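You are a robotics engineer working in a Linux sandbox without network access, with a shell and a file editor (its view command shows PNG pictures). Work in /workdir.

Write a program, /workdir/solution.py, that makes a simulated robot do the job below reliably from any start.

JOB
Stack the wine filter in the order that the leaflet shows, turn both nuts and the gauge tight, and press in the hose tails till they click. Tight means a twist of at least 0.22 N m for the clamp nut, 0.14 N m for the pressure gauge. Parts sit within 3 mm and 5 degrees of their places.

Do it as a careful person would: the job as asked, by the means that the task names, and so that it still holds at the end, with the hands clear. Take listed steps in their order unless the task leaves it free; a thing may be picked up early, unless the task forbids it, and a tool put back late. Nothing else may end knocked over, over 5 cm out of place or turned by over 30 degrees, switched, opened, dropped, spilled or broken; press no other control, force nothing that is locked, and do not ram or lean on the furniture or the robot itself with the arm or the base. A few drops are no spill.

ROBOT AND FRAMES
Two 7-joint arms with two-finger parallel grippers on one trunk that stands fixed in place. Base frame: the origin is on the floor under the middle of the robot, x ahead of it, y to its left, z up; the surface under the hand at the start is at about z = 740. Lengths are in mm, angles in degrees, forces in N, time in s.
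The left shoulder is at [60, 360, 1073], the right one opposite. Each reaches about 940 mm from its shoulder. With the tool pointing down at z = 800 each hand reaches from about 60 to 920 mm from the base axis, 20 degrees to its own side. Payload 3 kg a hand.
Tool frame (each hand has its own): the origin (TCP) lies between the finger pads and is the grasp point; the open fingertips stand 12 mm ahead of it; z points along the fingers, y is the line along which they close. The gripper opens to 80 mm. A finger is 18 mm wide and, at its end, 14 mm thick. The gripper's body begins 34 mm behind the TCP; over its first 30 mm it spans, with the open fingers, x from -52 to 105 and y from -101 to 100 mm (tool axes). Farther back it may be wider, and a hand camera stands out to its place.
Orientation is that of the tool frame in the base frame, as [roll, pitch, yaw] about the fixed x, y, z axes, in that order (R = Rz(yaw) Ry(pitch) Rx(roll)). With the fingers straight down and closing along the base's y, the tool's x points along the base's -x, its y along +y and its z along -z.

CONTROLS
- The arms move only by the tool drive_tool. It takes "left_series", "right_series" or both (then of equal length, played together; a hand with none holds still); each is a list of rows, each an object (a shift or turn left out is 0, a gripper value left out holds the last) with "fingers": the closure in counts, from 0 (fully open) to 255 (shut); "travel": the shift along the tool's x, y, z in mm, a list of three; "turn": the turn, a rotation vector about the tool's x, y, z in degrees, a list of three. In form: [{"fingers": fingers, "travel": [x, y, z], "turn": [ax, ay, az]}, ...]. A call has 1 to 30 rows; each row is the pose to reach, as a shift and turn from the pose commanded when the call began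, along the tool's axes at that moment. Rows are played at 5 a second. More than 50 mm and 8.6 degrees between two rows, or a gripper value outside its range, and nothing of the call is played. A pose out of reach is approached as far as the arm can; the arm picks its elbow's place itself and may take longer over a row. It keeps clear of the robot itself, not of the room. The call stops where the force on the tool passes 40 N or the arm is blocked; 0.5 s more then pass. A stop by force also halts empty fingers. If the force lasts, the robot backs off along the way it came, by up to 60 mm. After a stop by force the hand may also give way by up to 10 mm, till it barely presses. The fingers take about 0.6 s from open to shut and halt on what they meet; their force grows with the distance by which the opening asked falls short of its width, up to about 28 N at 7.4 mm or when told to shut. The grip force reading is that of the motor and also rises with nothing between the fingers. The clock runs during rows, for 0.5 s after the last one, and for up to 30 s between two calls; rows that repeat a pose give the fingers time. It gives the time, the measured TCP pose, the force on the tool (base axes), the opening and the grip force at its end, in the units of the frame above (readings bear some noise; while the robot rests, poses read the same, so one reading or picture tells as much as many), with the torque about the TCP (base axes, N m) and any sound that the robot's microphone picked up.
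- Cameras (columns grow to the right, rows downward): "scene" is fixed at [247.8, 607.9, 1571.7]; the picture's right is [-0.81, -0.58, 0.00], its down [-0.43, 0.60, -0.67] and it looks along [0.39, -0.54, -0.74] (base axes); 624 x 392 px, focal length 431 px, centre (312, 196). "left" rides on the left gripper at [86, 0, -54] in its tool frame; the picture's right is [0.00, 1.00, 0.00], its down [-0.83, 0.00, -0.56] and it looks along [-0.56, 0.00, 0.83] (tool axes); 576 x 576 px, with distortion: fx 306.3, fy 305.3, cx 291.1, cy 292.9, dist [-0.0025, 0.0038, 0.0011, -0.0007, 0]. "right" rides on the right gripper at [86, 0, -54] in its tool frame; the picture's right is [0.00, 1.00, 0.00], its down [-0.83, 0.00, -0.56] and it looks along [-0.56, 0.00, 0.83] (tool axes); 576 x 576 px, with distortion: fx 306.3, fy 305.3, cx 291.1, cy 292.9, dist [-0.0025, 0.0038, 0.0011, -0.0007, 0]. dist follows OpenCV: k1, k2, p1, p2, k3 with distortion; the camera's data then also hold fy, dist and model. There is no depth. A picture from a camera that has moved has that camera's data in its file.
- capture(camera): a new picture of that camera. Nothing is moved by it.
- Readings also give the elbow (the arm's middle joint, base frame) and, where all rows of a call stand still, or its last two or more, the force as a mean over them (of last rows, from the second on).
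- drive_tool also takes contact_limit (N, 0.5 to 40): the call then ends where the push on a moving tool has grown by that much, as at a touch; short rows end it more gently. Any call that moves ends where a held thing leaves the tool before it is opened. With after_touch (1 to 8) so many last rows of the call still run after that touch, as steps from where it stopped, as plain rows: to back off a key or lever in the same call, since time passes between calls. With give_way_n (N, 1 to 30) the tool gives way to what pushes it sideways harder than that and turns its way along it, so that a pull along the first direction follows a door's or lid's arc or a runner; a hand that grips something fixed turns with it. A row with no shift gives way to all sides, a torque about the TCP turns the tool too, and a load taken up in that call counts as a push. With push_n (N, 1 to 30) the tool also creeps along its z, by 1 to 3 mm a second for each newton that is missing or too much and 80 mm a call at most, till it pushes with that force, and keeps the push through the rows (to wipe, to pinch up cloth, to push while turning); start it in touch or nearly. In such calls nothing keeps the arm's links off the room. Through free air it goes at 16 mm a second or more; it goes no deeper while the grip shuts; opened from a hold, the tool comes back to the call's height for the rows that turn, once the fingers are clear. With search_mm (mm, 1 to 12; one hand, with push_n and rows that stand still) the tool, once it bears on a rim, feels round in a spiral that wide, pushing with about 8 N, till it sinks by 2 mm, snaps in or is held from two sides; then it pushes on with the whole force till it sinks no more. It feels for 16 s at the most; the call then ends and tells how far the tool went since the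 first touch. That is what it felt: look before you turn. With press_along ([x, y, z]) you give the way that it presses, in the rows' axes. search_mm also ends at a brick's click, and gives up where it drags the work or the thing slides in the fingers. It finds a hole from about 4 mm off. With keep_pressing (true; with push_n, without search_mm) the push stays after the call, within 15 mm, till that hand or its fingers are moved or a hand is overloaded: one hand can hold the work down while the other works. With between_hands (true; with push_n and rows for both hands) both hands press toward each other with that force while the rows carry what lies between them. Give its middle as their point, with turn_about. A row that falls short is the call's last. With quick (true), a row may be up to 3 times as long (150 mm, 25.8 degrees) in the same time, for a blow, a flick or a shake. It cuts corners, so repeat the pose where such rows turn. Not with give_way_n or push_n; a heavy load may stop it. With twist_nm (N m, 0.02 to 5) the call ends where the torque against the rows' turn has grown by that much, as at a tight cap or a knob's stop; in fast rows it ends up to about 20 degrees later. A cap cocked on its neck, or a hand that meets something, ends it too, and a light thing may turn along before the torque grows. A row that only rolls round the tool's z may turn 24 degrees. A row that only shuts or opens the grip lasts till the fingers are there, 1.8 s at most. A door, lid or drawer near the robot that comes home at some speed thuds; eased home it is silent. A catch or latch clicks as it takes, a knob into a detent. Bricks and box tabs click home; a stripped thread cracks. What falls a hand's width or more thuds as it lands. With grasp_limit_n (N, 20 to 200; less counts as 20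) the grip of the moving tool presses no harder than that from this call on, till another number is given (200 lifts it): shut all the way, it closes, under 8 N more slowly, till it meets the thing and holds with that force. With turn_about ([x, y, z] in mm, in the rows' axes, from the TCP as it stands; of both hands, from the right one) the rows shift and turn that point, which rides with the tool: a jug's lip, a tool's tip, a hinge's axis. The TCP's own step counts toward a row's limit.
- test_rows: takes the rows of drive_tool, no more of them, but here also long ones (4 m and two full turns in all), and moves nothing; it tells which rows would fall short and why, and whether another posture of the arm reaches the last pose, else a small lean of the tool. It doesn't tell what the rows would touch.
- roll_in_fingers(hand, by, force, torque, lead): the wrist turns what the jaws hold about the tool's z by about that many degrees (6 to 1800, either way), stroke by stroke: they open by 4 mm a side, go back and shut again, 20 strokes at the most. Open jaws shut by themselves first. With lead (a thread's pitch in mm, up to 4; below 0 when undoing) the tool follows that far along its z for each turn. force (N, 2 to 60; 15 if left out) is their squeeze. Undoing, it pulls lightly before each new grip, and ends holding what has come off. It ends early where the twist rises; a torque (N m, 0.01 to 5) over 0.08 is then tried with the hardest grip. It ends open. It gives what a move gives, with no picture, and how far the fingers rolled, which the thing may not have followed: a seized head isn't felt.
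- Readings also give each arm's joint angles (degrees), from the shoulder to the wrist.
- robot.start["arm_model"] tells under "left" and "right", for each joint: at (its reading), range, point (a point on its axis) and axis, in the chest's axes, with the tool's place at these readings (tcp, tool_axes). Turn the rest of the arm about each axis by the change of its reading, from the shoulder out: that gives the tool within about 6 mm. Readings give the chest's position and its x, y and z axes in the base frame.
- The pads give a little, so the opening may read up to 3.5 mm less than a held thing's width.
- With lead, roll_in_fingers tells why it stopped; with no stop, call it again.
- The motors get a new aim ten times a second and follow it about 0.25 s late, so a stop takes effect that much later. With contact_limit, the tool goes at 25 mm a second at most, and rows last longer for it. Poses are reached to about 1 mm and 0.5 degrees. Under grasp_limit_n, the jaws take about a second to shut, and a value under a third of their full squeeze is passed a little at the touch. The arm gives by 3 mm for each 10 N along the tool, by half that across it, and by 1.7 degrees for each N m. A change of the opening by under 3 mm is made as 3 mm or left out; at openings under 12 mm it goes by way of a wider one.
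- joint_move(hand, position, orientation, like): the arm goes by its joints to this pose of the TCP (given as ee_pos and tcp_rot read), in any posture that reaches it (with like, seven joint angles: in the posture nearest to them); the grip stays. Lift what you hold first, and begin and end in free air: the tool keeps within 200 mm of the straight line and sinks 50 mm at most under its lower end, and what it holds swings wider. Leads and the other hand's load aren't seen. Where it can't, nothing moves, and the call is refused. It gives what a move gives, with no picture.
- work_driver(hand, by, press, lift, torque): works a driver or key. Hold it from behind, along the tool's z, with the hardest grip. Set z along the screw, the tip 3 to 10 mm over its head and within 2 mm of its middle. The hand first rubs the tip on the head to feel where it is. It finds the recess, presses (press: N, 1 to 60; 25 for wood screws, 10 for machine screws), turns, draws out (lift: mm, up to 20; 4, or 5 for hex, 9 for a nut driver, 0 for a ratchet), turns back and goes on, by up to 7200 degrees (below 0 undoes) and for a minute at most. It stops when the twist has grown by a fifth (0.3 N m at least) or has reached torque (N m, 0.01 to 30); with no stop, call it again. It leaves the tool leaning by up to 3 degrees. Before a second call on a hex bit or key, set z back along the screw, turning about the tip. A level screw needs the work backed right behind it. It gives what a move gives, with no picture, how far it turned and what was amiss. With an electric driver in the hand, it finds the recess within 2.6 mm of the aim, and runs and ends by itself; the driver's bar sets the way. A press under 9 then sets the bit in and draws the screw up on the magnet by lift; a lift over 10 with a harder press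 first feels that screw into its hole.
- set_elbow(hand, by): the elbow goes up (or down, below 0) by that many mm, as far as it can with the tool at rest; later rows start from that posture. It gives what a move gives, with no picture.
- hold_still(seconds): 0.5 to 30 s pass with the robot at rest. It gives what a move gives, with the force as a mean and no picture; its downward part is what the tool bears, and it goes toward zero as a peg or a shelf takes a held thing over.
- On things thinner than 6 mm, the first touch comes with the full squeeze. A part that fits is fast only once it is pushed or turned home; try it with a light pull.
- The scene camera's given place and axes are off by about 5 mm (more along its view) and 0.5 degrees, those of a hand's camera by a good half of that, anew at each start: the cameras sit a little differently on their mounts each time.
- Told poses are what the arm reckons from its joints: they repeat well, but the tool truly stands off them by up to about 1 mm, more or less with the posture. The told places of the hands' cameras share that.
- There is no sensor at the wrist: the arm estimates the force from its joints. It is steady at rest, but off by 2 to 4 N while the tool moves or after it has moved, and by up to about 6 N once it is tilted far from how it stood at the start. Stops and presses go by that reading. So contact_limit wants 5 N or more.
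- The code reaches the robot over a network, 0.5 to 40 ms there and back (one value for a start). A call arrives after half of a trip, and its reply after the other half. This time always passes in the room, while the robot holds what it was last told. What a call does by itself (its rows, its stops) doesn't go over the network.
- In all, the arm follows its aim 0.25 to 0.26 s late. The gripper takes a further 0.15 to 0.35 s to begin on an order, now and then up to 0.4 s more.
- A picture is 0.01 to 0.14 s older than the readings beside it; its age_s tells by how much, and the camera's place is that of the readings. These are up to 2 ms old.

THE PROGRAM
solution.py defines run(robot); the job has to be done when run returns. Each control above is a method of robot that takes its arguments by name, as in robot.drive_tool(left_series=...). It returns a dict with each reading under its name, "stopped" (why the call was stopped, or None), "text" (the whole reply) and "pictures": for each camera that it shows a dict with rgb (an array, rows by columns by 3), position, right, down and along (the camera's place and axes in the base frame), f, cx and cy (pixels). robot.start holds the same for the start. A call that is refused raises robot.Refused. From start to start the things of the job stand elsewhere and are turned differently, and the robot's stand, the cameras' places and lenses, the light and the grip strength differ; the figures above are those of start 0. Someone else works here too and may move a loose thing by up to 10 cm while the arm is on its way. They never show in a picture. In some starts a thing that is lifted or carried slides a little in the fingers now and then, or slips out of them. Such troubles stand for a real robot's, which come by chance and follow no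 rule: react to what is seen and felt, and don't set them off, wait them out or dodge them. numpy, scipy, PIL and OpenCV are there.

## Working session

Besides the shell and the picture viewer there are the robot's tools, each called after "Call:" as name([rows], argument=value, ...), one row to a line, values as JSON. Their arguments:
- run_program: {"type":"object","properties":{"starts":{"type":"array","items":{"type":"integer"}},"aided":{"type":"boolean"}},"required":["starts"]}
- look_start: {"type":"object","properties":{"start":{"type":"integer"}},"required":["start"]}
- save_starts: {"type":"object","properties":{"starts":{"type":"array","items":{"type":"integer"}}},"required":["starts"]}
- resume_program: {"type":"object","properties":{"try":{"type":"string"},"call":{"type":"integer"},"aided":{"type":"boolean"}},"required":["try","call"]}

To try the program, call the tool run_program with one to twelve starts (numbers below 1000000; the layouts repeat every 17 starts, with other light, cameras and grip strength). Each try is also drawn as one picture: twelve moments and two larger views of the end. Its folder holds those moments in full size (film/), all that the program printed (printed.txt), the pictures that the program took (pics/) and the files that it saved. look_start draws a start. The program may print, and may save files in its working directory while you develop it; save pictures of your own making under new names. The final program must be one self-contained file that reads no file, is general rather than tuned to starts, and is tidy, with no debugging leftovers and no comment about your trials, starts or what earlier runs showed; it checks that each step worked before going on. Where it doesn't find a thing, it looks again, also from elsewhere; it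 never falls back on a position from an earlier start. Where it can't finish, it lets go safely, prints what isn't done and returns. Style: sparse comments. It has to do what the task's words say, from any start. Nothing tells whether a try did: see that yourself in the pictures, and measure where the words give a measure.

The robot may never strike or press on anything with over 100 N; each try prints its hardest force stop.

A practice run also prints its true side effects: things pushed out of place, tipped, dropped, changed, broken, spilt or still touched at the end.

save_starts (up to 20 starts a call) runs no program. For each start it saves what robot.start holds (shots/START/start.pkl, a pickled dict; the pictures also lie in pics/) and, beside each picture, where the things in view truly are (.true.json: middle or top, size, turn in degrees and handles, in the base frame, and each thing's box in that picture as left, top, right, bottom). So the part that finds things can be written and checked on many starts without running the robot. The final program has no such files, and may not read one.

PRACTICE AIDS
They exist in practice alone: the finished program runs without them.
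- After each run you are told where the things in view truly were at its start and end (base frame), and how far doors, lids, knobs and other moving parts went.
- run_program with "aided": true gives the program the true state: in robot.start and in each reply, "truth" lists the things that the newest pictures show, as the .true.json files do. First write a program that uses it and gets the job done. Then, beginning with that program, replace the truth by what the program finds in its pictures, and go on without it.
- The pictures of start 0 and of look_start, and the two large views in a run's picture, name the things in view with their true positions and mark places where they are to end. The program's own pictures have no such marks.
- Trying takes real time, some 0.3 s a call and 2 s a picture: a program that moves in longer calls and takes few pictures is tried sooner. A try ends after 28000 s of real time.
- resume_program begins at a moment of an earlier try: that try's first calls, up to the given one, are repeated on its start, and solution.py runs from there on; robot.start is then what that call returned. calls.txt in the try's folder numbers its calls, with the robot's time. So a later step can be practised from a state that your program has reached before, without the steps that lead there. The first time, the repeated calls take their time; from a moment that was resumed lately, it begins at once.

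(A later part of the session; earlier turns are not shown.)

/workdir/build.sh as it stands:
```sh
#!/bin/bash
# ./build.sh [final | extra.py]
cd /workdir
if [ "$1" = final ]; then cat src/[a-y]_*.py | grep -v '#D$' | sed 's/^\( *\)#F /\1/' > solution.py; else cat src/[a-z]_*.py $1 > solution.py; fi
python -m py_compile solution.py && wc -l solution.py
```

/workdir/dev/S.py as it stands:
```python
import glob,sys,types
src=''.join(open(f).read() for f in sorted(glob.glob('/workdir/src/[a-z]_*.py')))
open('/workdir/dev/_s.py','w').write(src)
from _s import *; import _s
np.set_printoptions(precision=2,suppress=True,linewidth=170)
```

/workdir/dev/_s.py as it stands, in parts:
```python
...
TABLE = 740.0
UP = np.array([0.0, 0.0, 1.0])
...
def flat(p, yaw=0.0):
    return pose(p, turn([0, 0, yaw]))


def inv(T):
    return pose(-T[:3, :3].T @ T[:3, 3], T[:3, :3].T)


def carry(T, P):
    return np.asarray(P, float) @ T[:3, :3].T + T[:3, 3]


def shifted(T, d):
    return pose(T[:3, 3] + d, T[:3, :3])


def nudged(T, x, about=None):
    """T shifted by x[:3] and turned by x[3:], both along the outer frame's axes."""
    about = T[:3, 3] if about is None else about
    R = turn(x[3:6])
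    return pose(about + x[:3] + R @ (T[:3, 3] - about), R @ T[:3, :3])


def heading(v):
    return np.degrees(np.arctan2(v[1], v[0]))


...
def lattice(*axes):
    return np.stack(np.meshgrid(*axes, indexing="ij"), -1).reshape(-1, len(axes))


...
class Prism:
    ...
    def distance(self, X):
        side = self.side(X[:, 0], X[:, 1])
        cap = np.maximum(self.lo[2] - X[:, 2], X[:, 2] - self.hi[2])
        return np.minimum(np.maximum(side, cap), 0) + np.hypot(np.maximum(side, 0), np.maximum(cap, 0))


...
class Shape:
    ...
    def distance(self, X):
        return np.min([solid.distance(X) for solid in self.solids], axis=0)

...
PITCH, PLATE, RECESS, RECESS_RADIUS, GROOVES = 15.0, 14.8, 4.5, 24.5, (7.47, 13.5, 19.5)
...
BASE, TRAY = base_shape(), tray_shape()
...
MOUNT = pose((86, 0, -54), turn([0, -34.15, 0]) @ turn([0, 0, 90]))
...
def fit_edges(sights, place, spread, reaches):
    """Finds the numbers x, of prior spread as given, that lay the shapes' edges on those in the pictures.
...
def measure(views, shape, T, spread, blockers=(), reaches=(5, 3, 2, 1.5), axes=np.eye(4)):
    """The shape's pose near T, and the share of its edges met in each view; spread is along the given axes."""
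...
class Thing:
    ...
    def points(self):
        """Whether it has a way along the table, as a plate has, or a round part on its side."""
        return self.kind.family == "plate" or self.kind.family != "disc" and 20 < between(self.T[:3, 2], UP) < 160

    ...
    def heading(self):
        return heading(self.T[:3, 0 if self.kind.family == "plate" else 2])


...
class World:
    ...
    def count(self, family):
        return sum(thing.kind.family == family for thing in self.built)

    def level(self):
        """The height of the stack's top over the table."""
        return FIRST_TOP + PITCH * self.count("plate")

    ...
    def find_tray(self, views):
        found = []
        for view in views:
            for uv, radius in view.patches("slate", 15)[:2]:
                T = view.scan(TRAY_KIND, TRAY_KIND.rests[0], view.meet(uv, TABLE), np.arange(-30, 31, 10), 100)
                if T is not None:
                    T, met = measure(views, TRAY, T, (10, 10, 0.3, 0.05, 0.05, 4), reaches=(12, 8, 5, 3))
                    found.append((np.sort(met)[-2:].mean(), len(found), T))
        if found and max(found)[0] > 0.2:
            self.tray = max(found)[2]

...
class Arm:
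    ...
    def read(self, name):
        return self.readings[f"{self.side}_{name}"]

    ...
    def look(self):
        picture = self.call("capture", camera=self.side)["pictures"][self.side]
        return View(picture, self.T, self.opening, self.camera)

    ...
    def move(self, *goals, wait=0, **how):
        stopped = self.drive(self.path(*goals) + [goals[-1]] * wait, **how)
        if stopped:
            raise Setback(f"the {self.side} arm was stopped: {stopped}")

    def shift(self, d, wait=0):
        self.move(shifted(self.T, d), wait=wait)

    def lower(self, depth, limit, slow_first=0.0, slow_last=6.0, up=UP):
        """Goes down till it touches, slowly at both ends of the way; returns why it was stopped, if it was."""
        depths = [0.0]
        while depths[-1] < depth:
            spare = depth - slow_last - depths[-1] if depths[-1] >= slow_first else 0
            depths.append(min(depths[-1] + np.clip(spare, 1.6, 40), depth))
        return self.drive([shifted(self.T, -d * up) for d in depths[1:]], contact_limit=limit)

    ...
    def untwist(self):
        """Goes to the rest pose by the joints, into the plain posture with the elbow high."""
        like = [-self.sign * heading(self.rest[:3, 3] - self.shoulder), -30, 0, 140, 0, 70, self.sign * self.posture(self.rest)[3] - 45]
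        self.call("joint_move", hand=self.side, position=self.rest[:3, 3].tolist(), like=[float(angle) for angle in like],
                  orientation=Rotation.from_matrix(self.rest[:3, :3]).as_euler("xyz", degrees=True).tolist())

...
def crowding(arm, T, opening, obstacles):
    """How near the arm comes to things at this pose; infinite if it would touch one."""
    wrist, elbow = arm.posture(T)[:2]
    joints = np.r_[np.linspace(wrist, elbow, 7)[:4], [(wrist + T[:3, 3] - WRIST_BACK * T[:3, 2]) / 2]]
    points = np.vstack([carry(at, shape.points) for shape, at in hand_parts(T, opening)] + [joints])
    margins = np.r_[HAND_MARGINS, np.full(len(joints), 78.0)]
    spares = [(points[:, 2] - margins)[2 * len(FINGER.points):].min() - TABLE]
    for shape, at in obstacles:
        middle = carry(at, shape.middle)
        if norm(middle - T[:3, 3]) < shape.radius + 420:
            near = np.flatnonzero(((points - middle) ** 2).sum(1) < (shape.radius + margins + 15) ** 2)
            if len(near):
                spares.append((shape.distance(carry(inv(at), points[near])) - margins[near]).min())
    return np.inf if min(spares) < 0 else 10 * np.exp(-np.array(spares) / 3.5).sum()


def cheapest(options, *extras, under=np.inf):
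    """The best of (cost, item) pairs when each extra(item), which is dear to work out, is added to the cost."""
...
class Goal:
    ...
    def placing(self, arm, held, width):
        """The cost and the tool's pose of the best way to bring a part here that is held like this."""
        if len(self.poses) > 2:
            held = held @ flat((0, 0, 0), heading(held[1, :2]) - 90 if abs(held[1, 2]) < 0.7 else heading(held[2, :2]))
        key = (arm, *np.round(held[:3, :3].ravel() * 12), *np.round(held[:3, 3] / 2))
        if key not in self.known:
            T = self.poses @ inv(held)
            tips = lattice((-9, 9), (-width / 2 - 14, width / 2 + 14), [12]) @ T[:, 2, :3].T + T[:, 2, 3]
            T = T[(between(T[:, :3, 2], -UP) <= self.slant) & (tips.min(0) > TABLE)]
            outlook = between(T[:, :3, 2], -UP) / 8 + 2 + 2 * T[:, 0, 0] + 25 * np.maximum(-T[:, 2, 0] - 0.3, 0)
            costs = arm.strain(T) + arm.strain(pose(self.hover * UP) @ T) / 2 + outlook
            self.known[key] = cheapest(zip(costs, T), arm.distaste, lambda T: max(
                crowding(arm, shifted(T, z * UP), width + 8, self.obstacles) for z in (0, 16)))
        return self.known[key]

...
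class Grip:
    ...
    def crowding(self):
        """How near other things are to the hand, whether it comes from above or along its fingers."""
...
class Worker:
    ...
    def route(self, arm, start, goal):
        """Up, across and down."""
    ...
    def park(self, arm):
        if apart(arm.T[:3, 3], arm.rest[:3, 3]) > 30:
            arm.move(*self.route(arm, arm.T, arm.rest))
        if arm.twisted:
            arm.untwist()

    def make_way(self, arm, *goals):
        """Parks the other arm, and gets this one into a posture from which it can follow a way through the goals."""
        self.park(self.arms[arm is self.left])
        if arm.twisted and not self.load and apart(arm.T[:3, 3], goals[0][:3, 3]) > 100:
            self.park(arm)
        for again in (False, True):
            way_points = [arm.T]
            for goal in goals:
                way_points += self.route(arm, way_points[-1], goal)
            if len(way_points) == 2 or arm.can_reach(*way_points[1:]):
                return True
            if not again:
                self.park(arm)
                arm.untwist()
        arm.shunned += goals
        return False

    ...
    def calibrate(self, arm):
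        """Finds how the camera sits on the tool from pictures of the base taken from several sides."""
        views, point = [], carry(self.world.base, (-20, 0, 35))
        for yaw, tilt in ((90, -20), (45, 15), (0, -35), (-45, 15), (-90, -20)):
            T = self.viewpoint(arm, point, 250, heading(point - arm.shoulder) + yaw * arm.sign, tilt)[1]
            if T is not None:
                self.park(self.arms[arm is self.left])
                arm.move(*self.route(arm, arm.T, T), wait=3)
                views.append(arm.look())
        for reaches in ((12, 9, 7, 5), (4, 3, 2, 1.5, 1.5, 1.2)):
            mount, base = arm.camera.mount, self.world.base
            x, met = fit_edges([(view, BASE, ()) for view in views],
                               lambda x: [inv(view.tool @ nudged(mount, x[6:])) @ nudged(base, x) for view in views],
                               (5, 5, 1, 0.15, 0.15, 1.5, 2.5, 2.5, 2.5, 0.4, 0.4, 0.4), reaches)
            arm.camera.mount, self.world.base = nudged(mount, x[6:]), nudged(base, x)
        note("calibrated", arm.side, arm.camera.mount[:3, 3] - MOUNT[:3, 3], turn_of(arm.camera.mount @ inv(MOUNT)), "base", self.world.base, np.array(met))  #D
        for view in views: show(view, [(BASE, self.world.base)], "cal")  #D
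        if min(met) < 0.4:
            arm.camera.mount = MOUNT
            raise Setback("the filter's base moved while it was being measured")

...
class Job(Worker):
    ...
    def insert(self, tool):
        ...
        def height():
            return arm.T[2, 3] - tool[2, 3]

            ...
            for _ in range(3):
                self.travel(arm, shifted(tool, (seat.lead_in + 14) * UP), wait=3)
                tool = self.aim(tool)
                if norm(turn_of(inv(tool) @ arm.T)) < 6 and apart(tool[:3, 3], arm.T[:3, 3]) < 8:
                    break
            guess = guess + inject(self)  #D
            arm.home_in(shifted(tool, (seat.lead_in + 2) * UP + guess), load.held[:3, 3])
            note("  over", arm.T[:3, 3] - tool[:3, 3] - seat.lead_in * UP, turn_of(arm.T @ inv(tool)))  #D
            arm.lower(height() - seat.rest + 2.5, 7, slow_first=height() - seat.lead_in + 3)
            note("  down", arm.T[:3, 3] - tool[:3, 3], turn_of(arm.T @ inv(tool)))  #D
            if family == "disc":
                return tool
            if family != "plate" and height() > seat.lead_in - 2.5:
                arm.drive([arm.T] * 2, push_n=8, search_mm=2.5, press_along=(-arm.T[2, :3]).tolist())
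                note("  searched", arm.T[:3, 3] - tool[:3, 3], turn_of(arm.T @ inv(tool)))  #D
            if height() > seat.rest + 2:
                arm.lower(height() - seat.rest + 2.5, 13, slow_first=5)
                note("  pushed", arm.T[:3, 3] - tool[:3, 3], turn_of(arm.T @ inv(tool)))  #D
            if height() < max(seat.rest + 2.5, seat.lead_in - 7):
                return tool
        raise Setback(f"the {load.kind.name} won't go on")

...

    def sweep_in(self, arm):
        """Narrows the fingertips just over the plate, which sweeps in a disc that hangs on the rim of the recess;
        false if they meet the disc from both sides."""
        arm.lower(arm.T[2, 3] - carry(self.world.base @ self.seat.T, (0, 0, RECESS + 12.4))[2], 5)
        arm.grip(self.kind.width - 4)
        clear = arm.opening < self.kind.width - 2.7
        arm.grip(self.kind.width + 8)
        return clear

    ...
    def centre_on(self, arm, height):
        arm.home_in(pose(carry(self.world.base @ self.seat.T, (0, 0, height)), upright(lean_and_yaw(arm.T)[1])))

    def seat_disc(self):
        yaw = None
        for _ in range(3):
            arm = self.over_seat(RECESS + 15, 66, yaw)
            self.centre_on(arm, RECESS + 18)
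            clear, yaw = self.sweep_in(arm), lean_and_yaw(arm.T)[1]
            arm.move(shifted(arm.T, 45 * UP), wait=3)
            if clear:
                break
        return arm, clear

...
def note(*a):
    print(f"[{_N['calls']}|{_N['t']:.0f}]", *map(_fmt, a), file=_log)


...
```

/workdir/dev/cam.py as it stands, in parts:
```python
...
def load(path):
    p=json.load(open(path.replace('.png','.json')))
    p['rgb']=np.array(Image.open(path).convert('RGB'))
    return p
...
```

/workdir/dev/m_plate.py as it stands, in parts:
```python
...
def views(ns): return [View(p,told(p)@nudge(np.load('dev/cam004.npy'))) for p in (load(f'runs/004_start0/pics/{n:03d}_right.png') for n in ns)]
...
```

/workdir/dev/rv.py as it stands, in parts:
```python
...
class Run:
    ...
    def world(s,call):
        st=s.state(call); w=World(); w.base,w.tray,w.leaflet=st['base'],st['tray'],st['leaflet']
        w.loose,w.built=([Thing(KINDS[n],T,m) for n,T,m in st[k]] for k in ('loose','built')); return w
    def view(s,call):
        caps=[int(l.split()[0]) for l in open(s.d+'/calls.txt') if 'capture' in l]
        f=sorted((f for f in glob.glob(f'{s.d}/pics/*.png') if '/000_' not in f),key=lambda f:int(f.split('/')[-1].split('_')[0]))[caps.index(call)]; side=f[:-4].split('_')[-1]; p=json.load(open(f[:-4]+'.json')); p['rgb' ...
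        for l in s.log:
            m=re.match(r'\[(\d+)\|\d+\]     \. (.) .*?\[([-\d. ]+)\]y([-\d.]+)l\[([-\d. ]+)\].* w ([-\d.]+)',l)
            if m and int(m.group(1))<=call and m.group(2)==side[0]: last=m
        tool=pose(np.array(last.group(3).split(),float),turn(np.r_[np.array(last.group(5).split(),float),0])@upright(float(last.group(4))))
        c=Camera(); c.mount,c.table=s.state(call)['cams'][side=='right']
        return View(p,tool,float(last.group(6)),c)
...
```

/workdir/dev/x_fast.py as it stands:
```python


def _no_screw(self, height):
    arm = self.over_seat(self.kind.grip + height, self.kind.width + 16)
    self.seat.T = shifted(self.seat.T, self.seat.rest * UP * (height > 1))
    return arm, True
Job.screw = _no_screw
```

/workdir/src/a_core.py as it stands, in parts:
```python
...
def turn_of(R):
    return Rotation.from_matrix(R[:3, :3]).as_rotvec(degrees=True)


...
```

View /workdir/view/a.png

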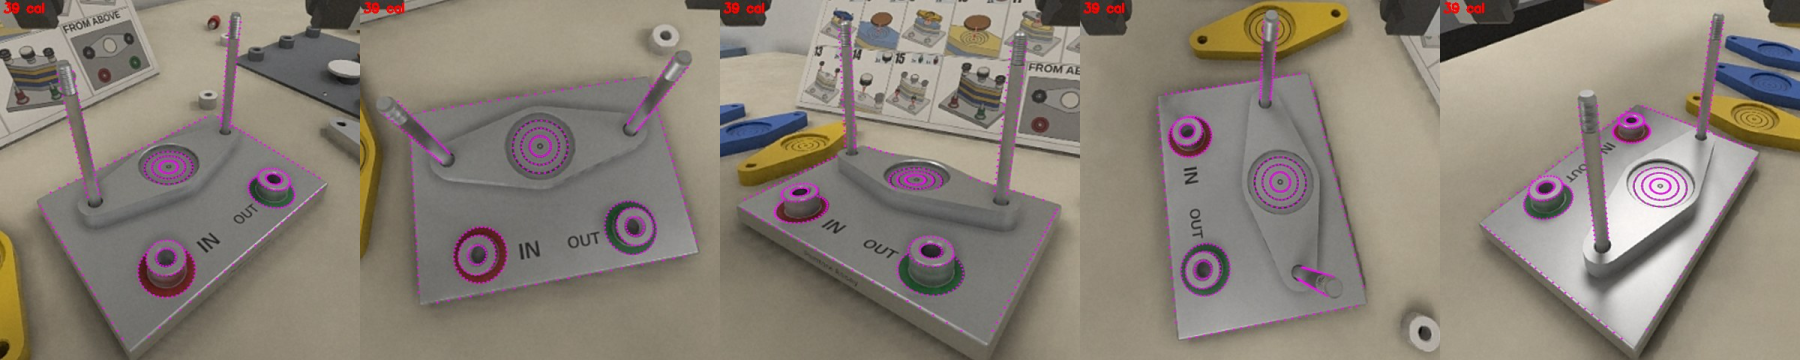

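```bash
cd /workdir/dev; python - <<'E'
from rv import *
r=Run('023_start128')
for c in (31,33,35,37,39):
    v=r.view(c); w=r.world(100)
    T,met=measure([v],BASE,w.base,(5,5,5,2,2,2),reaches=(12,9,7,5,4,3,2,1.5))
    f=sorted(glob.glob(r.d+'/pics/*.json'),key=lambda f:int(f.split('/')[-1].split('_')[0]))
    print(c,T[:3,3],turn_of(T),met)
caps=[int(l.split()[0]) for l in open(r.d+'/calls.txt') if 'capture' in l]
fs=sorted((f for f in glob.glob(f'{r.d}/pics/*.json') if '/000_' not in f),key=lambda f:int(f.split('/')[-1].split('_')[0]))
for c in (31,33,35,37):
    p=json.load(open(fs[caps.index(c)])); v=r.view(c); print(c,p.get('age_s'),np.array(p['position'])-(v.tool@MOUNT)[:3,3])
E
```

```text
31 [662.29  49.78 740.3 ] [0.02 0.15 0.1 ] [np.float64(0.8998812952606272)]
33 [661.88  50.59 740.48] [0.01 0.01 0.27] [np.float64(0.8777482777354338)]
35 [663.09  49.8  740.75] [-0.25 -0.08 -0.06] [np.float64(0.8397934826604561)]
37 [661.88  50.3  739.96] [0.   0.13 0.16] [np.float64(0.8642643870334327)]
39 [662.02  50.58 740.74] [ 0.08 -0.11  0.3 ] [np.float64(0.887039284038411)]
31 0.084 [-1.32  0.49 -0.25]
33 0.065 [-0.69  0.15 -0.21]
35 0.069 [-1.28  0.39 -0.77]
37 0.086 [-1.1  -0.01  0.1 ]
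```

```bash
cd /workdir; python - <<'E'
p='src/f_job.py'; s=open(p).read()
def rep(a,b):
    global s
    assert s.count(a)==1,a
    s=s.replace(a,b)
rep('''        for reaches in ((12, 9, 7, 5), (4, 3, 2, 1.5, 1.5, 1.2)):
            mount, base = arm.camera.mount, self.world.base
            x, met = fit_edges([(view, BASE, ()) for view in views],
                               lambda x: [inv(view.tool @ nudged(mount, x[6:])) @ nudged(base, x) for view in views],
                               (5, 5, 1, 0.15, 0.15, 1.5, 2.5, 2.5, 2.5, 0.4, 0.4, 0.4), reaches)
            arm.camera.mount, self.world.base = nudged(mount, x[6:]), nudged(base, x)
''','''        base = flat((*self.world.base[:2, 3], TABLE), heading(self.world.base[:3, 0]))

        def place(x):
            return [inv(nudged(view.tool, x[12 + 6 * i:]) @ nudged(MOUNT, x[6:])) @ nudged(base, x) for i, view in enumerate(views)]

        spread = (6, 6, 0.3, 0.05, 0.05, 2) + (3, 3, 3, 0.4, 0.4, 0.4) + (0.3, 0.3, 0.3, 0.05, 0.05, 0.05) * len(views)
        x, met = fit_edges([(view, BASE, ()) for view in views], place, spread, (12, 9, 7, 5, 4, 3, 2, 1.5, 1.5, 1.2))
        arm.camera.mount, self.world.base = nudged(MOUNT, x[6:]), nudged(base, x)
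''')
rep('''                self.park(self.arms[arm is self.left])
                arm.move(*self.route(arm, arm.T, T), wait=3)
                views.append(arm.look())
''','''                arm.move(*self.route(arm, arm.T, T), wait=3)
                views.append(arm.look())
''')
rep('''            if T is not None:
                arm.move(''','''            if T is not None and self.make_way(arm, T):
                arm.move(''')
rep('''            arm.lower(height() - seat.rest + 2.5, 7, slow_first=height() - seat.lead_in + 3)
            note("  down", arm.T[:3, 3] - tool[:3, 3], turn_of(arm.T @ inv(tool)))  #D
            if family == "disc":
                return tool
''','''            if family == "disc":
                self.skim(arm)
                return tool
            arm.lower(height() - seat.rest + 2.5, 7, slow_first=height() - seat.lead_in + 3)
            note("  down", arm.T[:3, 3] - tool[:3, 3], turn_of(arm.T @ inv(tool)))  #D
''')
rep('''    def sweep_in(self, arm):''','''    def skim(self, arm):
        """Brings the fingertips down to just over the stack."""
        lowest = carry(arm.T, lattice((-9, 9), (-30, 30), [12]))[:, 2].min()
        if arm.lower(lowest - TABLE - self.world.level() - 2.4, 7):
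            arm.shift(1.5 * UP)

    def sweep_in(self, arm):''')
rep('''        arm.lower(arm.T[2, 3] - carry(self.world.base @ self.seat.T, (0, 0, RECESS + 12.4))[2], 5)
''','')
rep('''            self.centre_on(arm, RECESS + 18)
''','''            self.centre_on(arm, RECESS + 19)
            self.skim(arm)
''')
open(p,'w').write(s)
p='src/e_arm.py'; s=open(p).read()
rep('''                spares.append((shape.distance(carry(inv(at), points[near])) - margins[near]).min())
    return np.inf if min(spares) < 0 else 10 * np.exp(-np.array(spares) / 3.5).sum()''','''                spares.append((shape.distance(carry(inv(at), points[near])) - margins[near]).min())
        if min(spares) < 0:
            return np.inf
    return 10 * np.exp(-np.array(spares) / 3.5).sum()''')
rep('''            self.known[key] = cheapest(zip(costs, T), arm.distaste, lambda T: max(
                crowding(arm, shifted(T, z * UP), width + 8, self.obstacles) for z in (0, 16)))''','''            self.known[key] = cheapest(zip(costs, T), arm.distaste, lambda T: crowding(arm, T, width + 8, self.obstacles),
                                       lambda T: crowding(arm, shifted(T, 16 * UP), width + 8, self.obstacles) / 4)''')
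open(p,'w').write(s)
E
cd dev; cat > h4.py <<'E'
from rv import *
import _s,time
_s._log=sys.stdout; _s.show=lambda *a,**k:None
class R: start={}
for name in ('023_start128','023_start129','023_start122','023_start130'):
    r=Run(name); caps=[int(l.split()[0]) for l in open(r.d+'/calls.txt') if 'capture' in l]
    for l in r.log:
        if 'calibrated' in l:
            print(l[:150]); c=int(l[1:].split('|')[0]); vs=iter([r.view(k) for k in [k for k in caps if k<=c][-5:]])
            j=Job(R); j.world=r.world(100); arm=j.arms['right' in l]; j.make_way=lambda *a:True; j.route=lambda *a:[]; arm.move=lambda *a,**k:None; arm.look=lambda:next(vs)
            j.viewpoint=lambda *a:(0,np.eye(4)); type(arm).T=np.eye(4)
            j.calibrate(arm)
E
python h4.py | sed 's/  */ /g' | cut -c1-150
```

```text
[28|46] calibrated left [ 3.21 -0.57 1.83] [-0.2 0.46 -0.07] base [663.04 50.25 739.14]r[ 0. -0.03 -0.06] [0.83 0.78 0.81 0.79 0.82]
[0|0] calibrated left [ 3.21 -0.47 1.35] [-0.16 0.42 -0.09] base [663.04 50.24 739.76]r[-0. -0.01 -0.01] [0.85 0.79 0.8 0.8 0.81]
[39|70] calibrated right [ 3.16 0.5 -1.81] [ 0.16 -0.29 -0.1 ] base [661.96 50.39 741.3 ]r[0.12 0.06 0.09] [0.87 0.8 0.4 0.81 0.85]
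[0|0] calibrated right [ 3.04 0.34 -1.29] [ 0.1 -0.2 -0.11] base [662.03 50.2 740.4 ]r[0. 0.01 0.06] [0.88 0.85 0.8 0.81 0.85]
[67|116] calibrated left [ 2.99 -0.23 1.54] [-0.15 0.52 -0.03] base [663.32 50.48 739.56]r[ 0.03 -0.03 -0.03] [0.84 0.76 0.76 0.77 0.8 ]
[0|0] calibrated left [ 2.95 -0.47 1.24] [-0.18 0.51 -0.08] base [663.29 50.4 739.87]r[ 0. -0.01 0.01] [0.85 0.77 0.8 0.81 0.82]
[78|140] calibrated right [ 2.61 0.23 -1.04] [ 0.17 -0.19 -0.25] base [661.72 50.82 740.31]r[0.21 0.16 0.22] [0.87 0.77 0.46 0.78 0.74]
[0|0] calibrated right [ 2.94 0.83 -0.99] [ 0.17 -0.23 0.04] base [661.89 50.51 740.13]r[ 0.02 0.02 -0.12] [0.88 0.82 0.79 0.78 0.83]
[28|46] calibrated left [ 0.81 -1.37 -1.66] [-0.12 -0.27 0.32] base [613.05 0.22 740.72]r[ 0.16 -0.05 -0.02] [0.77 0.81 0.53 0.76 0.74]
[0|0] calibrated left [ 1.02 -1.29 -1.16] [-0.08 -0.3 0.28] base [612.99 0.11 740.15]r[ 0.02 0.01 -0.01] [0.77 0.81 0.62 0.77 0.75]
[39|70] calibrated right [ 5.14 -3.62 -6.53] [-0.09 -0.15 -0.27] base [612.67 -0.6 740.17]r[-0.05 0.05 0.16] [0.76 0.83 0.26 0.81 0.66]
[0|0] calibrated right [ 5.23 -3.58 -6.41] [-0.1 -0.17 -0.26] base [612.89 -0.68 740.17]r[-0.02 0.02 0.11] [0.76 0.83 0.67 0.8 0.77]
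[67|117] calibrated left [ 0.73 -0.9 -1.31] [-0.04 -0.23 0.42] base [612.81 0.23 740.34]r[ 0.12 0.02 -0.12] [0.73 0.79 0.49 0.75 0.75]
[0|0] calibrated left [ 1.1 -1.21 -1.05] [-0.05 -0.31 0.28] base [612.82 0.16 740.04]r[ 0.01 0.01 -0.01] [0.75 0.8 0.62 0.76 0.75]
[78|140] calibrated right [ 4.81 -2.13 -6.07] [ 0.1 -0.08 0.06] base [613.11 -0.06 740.14]r[ 0.15 -0.01 -0.14] [0.72 0.7 0.63 0.75 0.76]
[0|0] calibrated right [ 4.73 -3.21 -6.05] [-0.07 -0.05 -0.11] base [613.15 -0.11 740.02]r[0. 0.01 0. ] [0.77 0.82 0.67 0.78 0.79]
[28|46] calibrated left [-3.25 -0.41 -0.43] [-0.01 -0.38 0.07] base [612.15 99.08 739.55]r[-0.05 -0.01 -0.14] [0.84 0.77 0.78 0.82 0.81]
[0|0] calibrated left [-3.35 -0.44 -0.82] [-0.02 -0.36 0.04] base [612.17 99.16 739.86]r[-0.01 -0.01 -0.1 ] [0.85 0.78 0.79 0.82 0.8 ]
[39|68] calibrated right [-3.32 -1.52 0.7 ] [-0.21 -0.18 0.13] base [612.87 100.29 739.39]r[-0.05 -0.05 0.07] [0.87 0.83 0.78 0.81 0.81]
[0|0] calibrated right [-3.64 -1.49 0.25] [-0.21 -0.13 0.17] base [612.9 100.31 739.83]r[ 0. -0.01 0.08] [0.87 0.84 0.8 0.79 0.83]
[28|44] calibrated left [-2.8 0.07 4.9 ] [-0.13 -0.44 -0.05] base [612.86 150.05 740.07]r[-0.05 0.02 -0.01] [0.84 0.76 0.8 0.78 0.75]
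[0|0] calibrated left [-2.84 0.27 4.85] [-0.12 -0.42 0.04] base [612.85 150.05 740.02]r[-0.01 0.01 -0.09] [0.83 0.78 0.82 0.8 0.74]
[39|67] calibrated right [-0.87 -1.73 -3.68] [-0.15 -0.27 -0.19] base [613.64 149.16 739.5 ]r[-0.02 -0.02 0.02] [0.86 0.84 0.57 0.79 0.83]
[0|0] calibrated right [-0.8 -1.43 -3.85] [-0.13 -0.3 -0.13] base [613.63 149.14 739.79]r[-0.01 -0.01 -0.03] [0.87 0.86 0.8 0.8 0.85]
```

```bash
cd /workdir; ./build.sh dev/x_fast.py
```

```text
1856 solution.py
```

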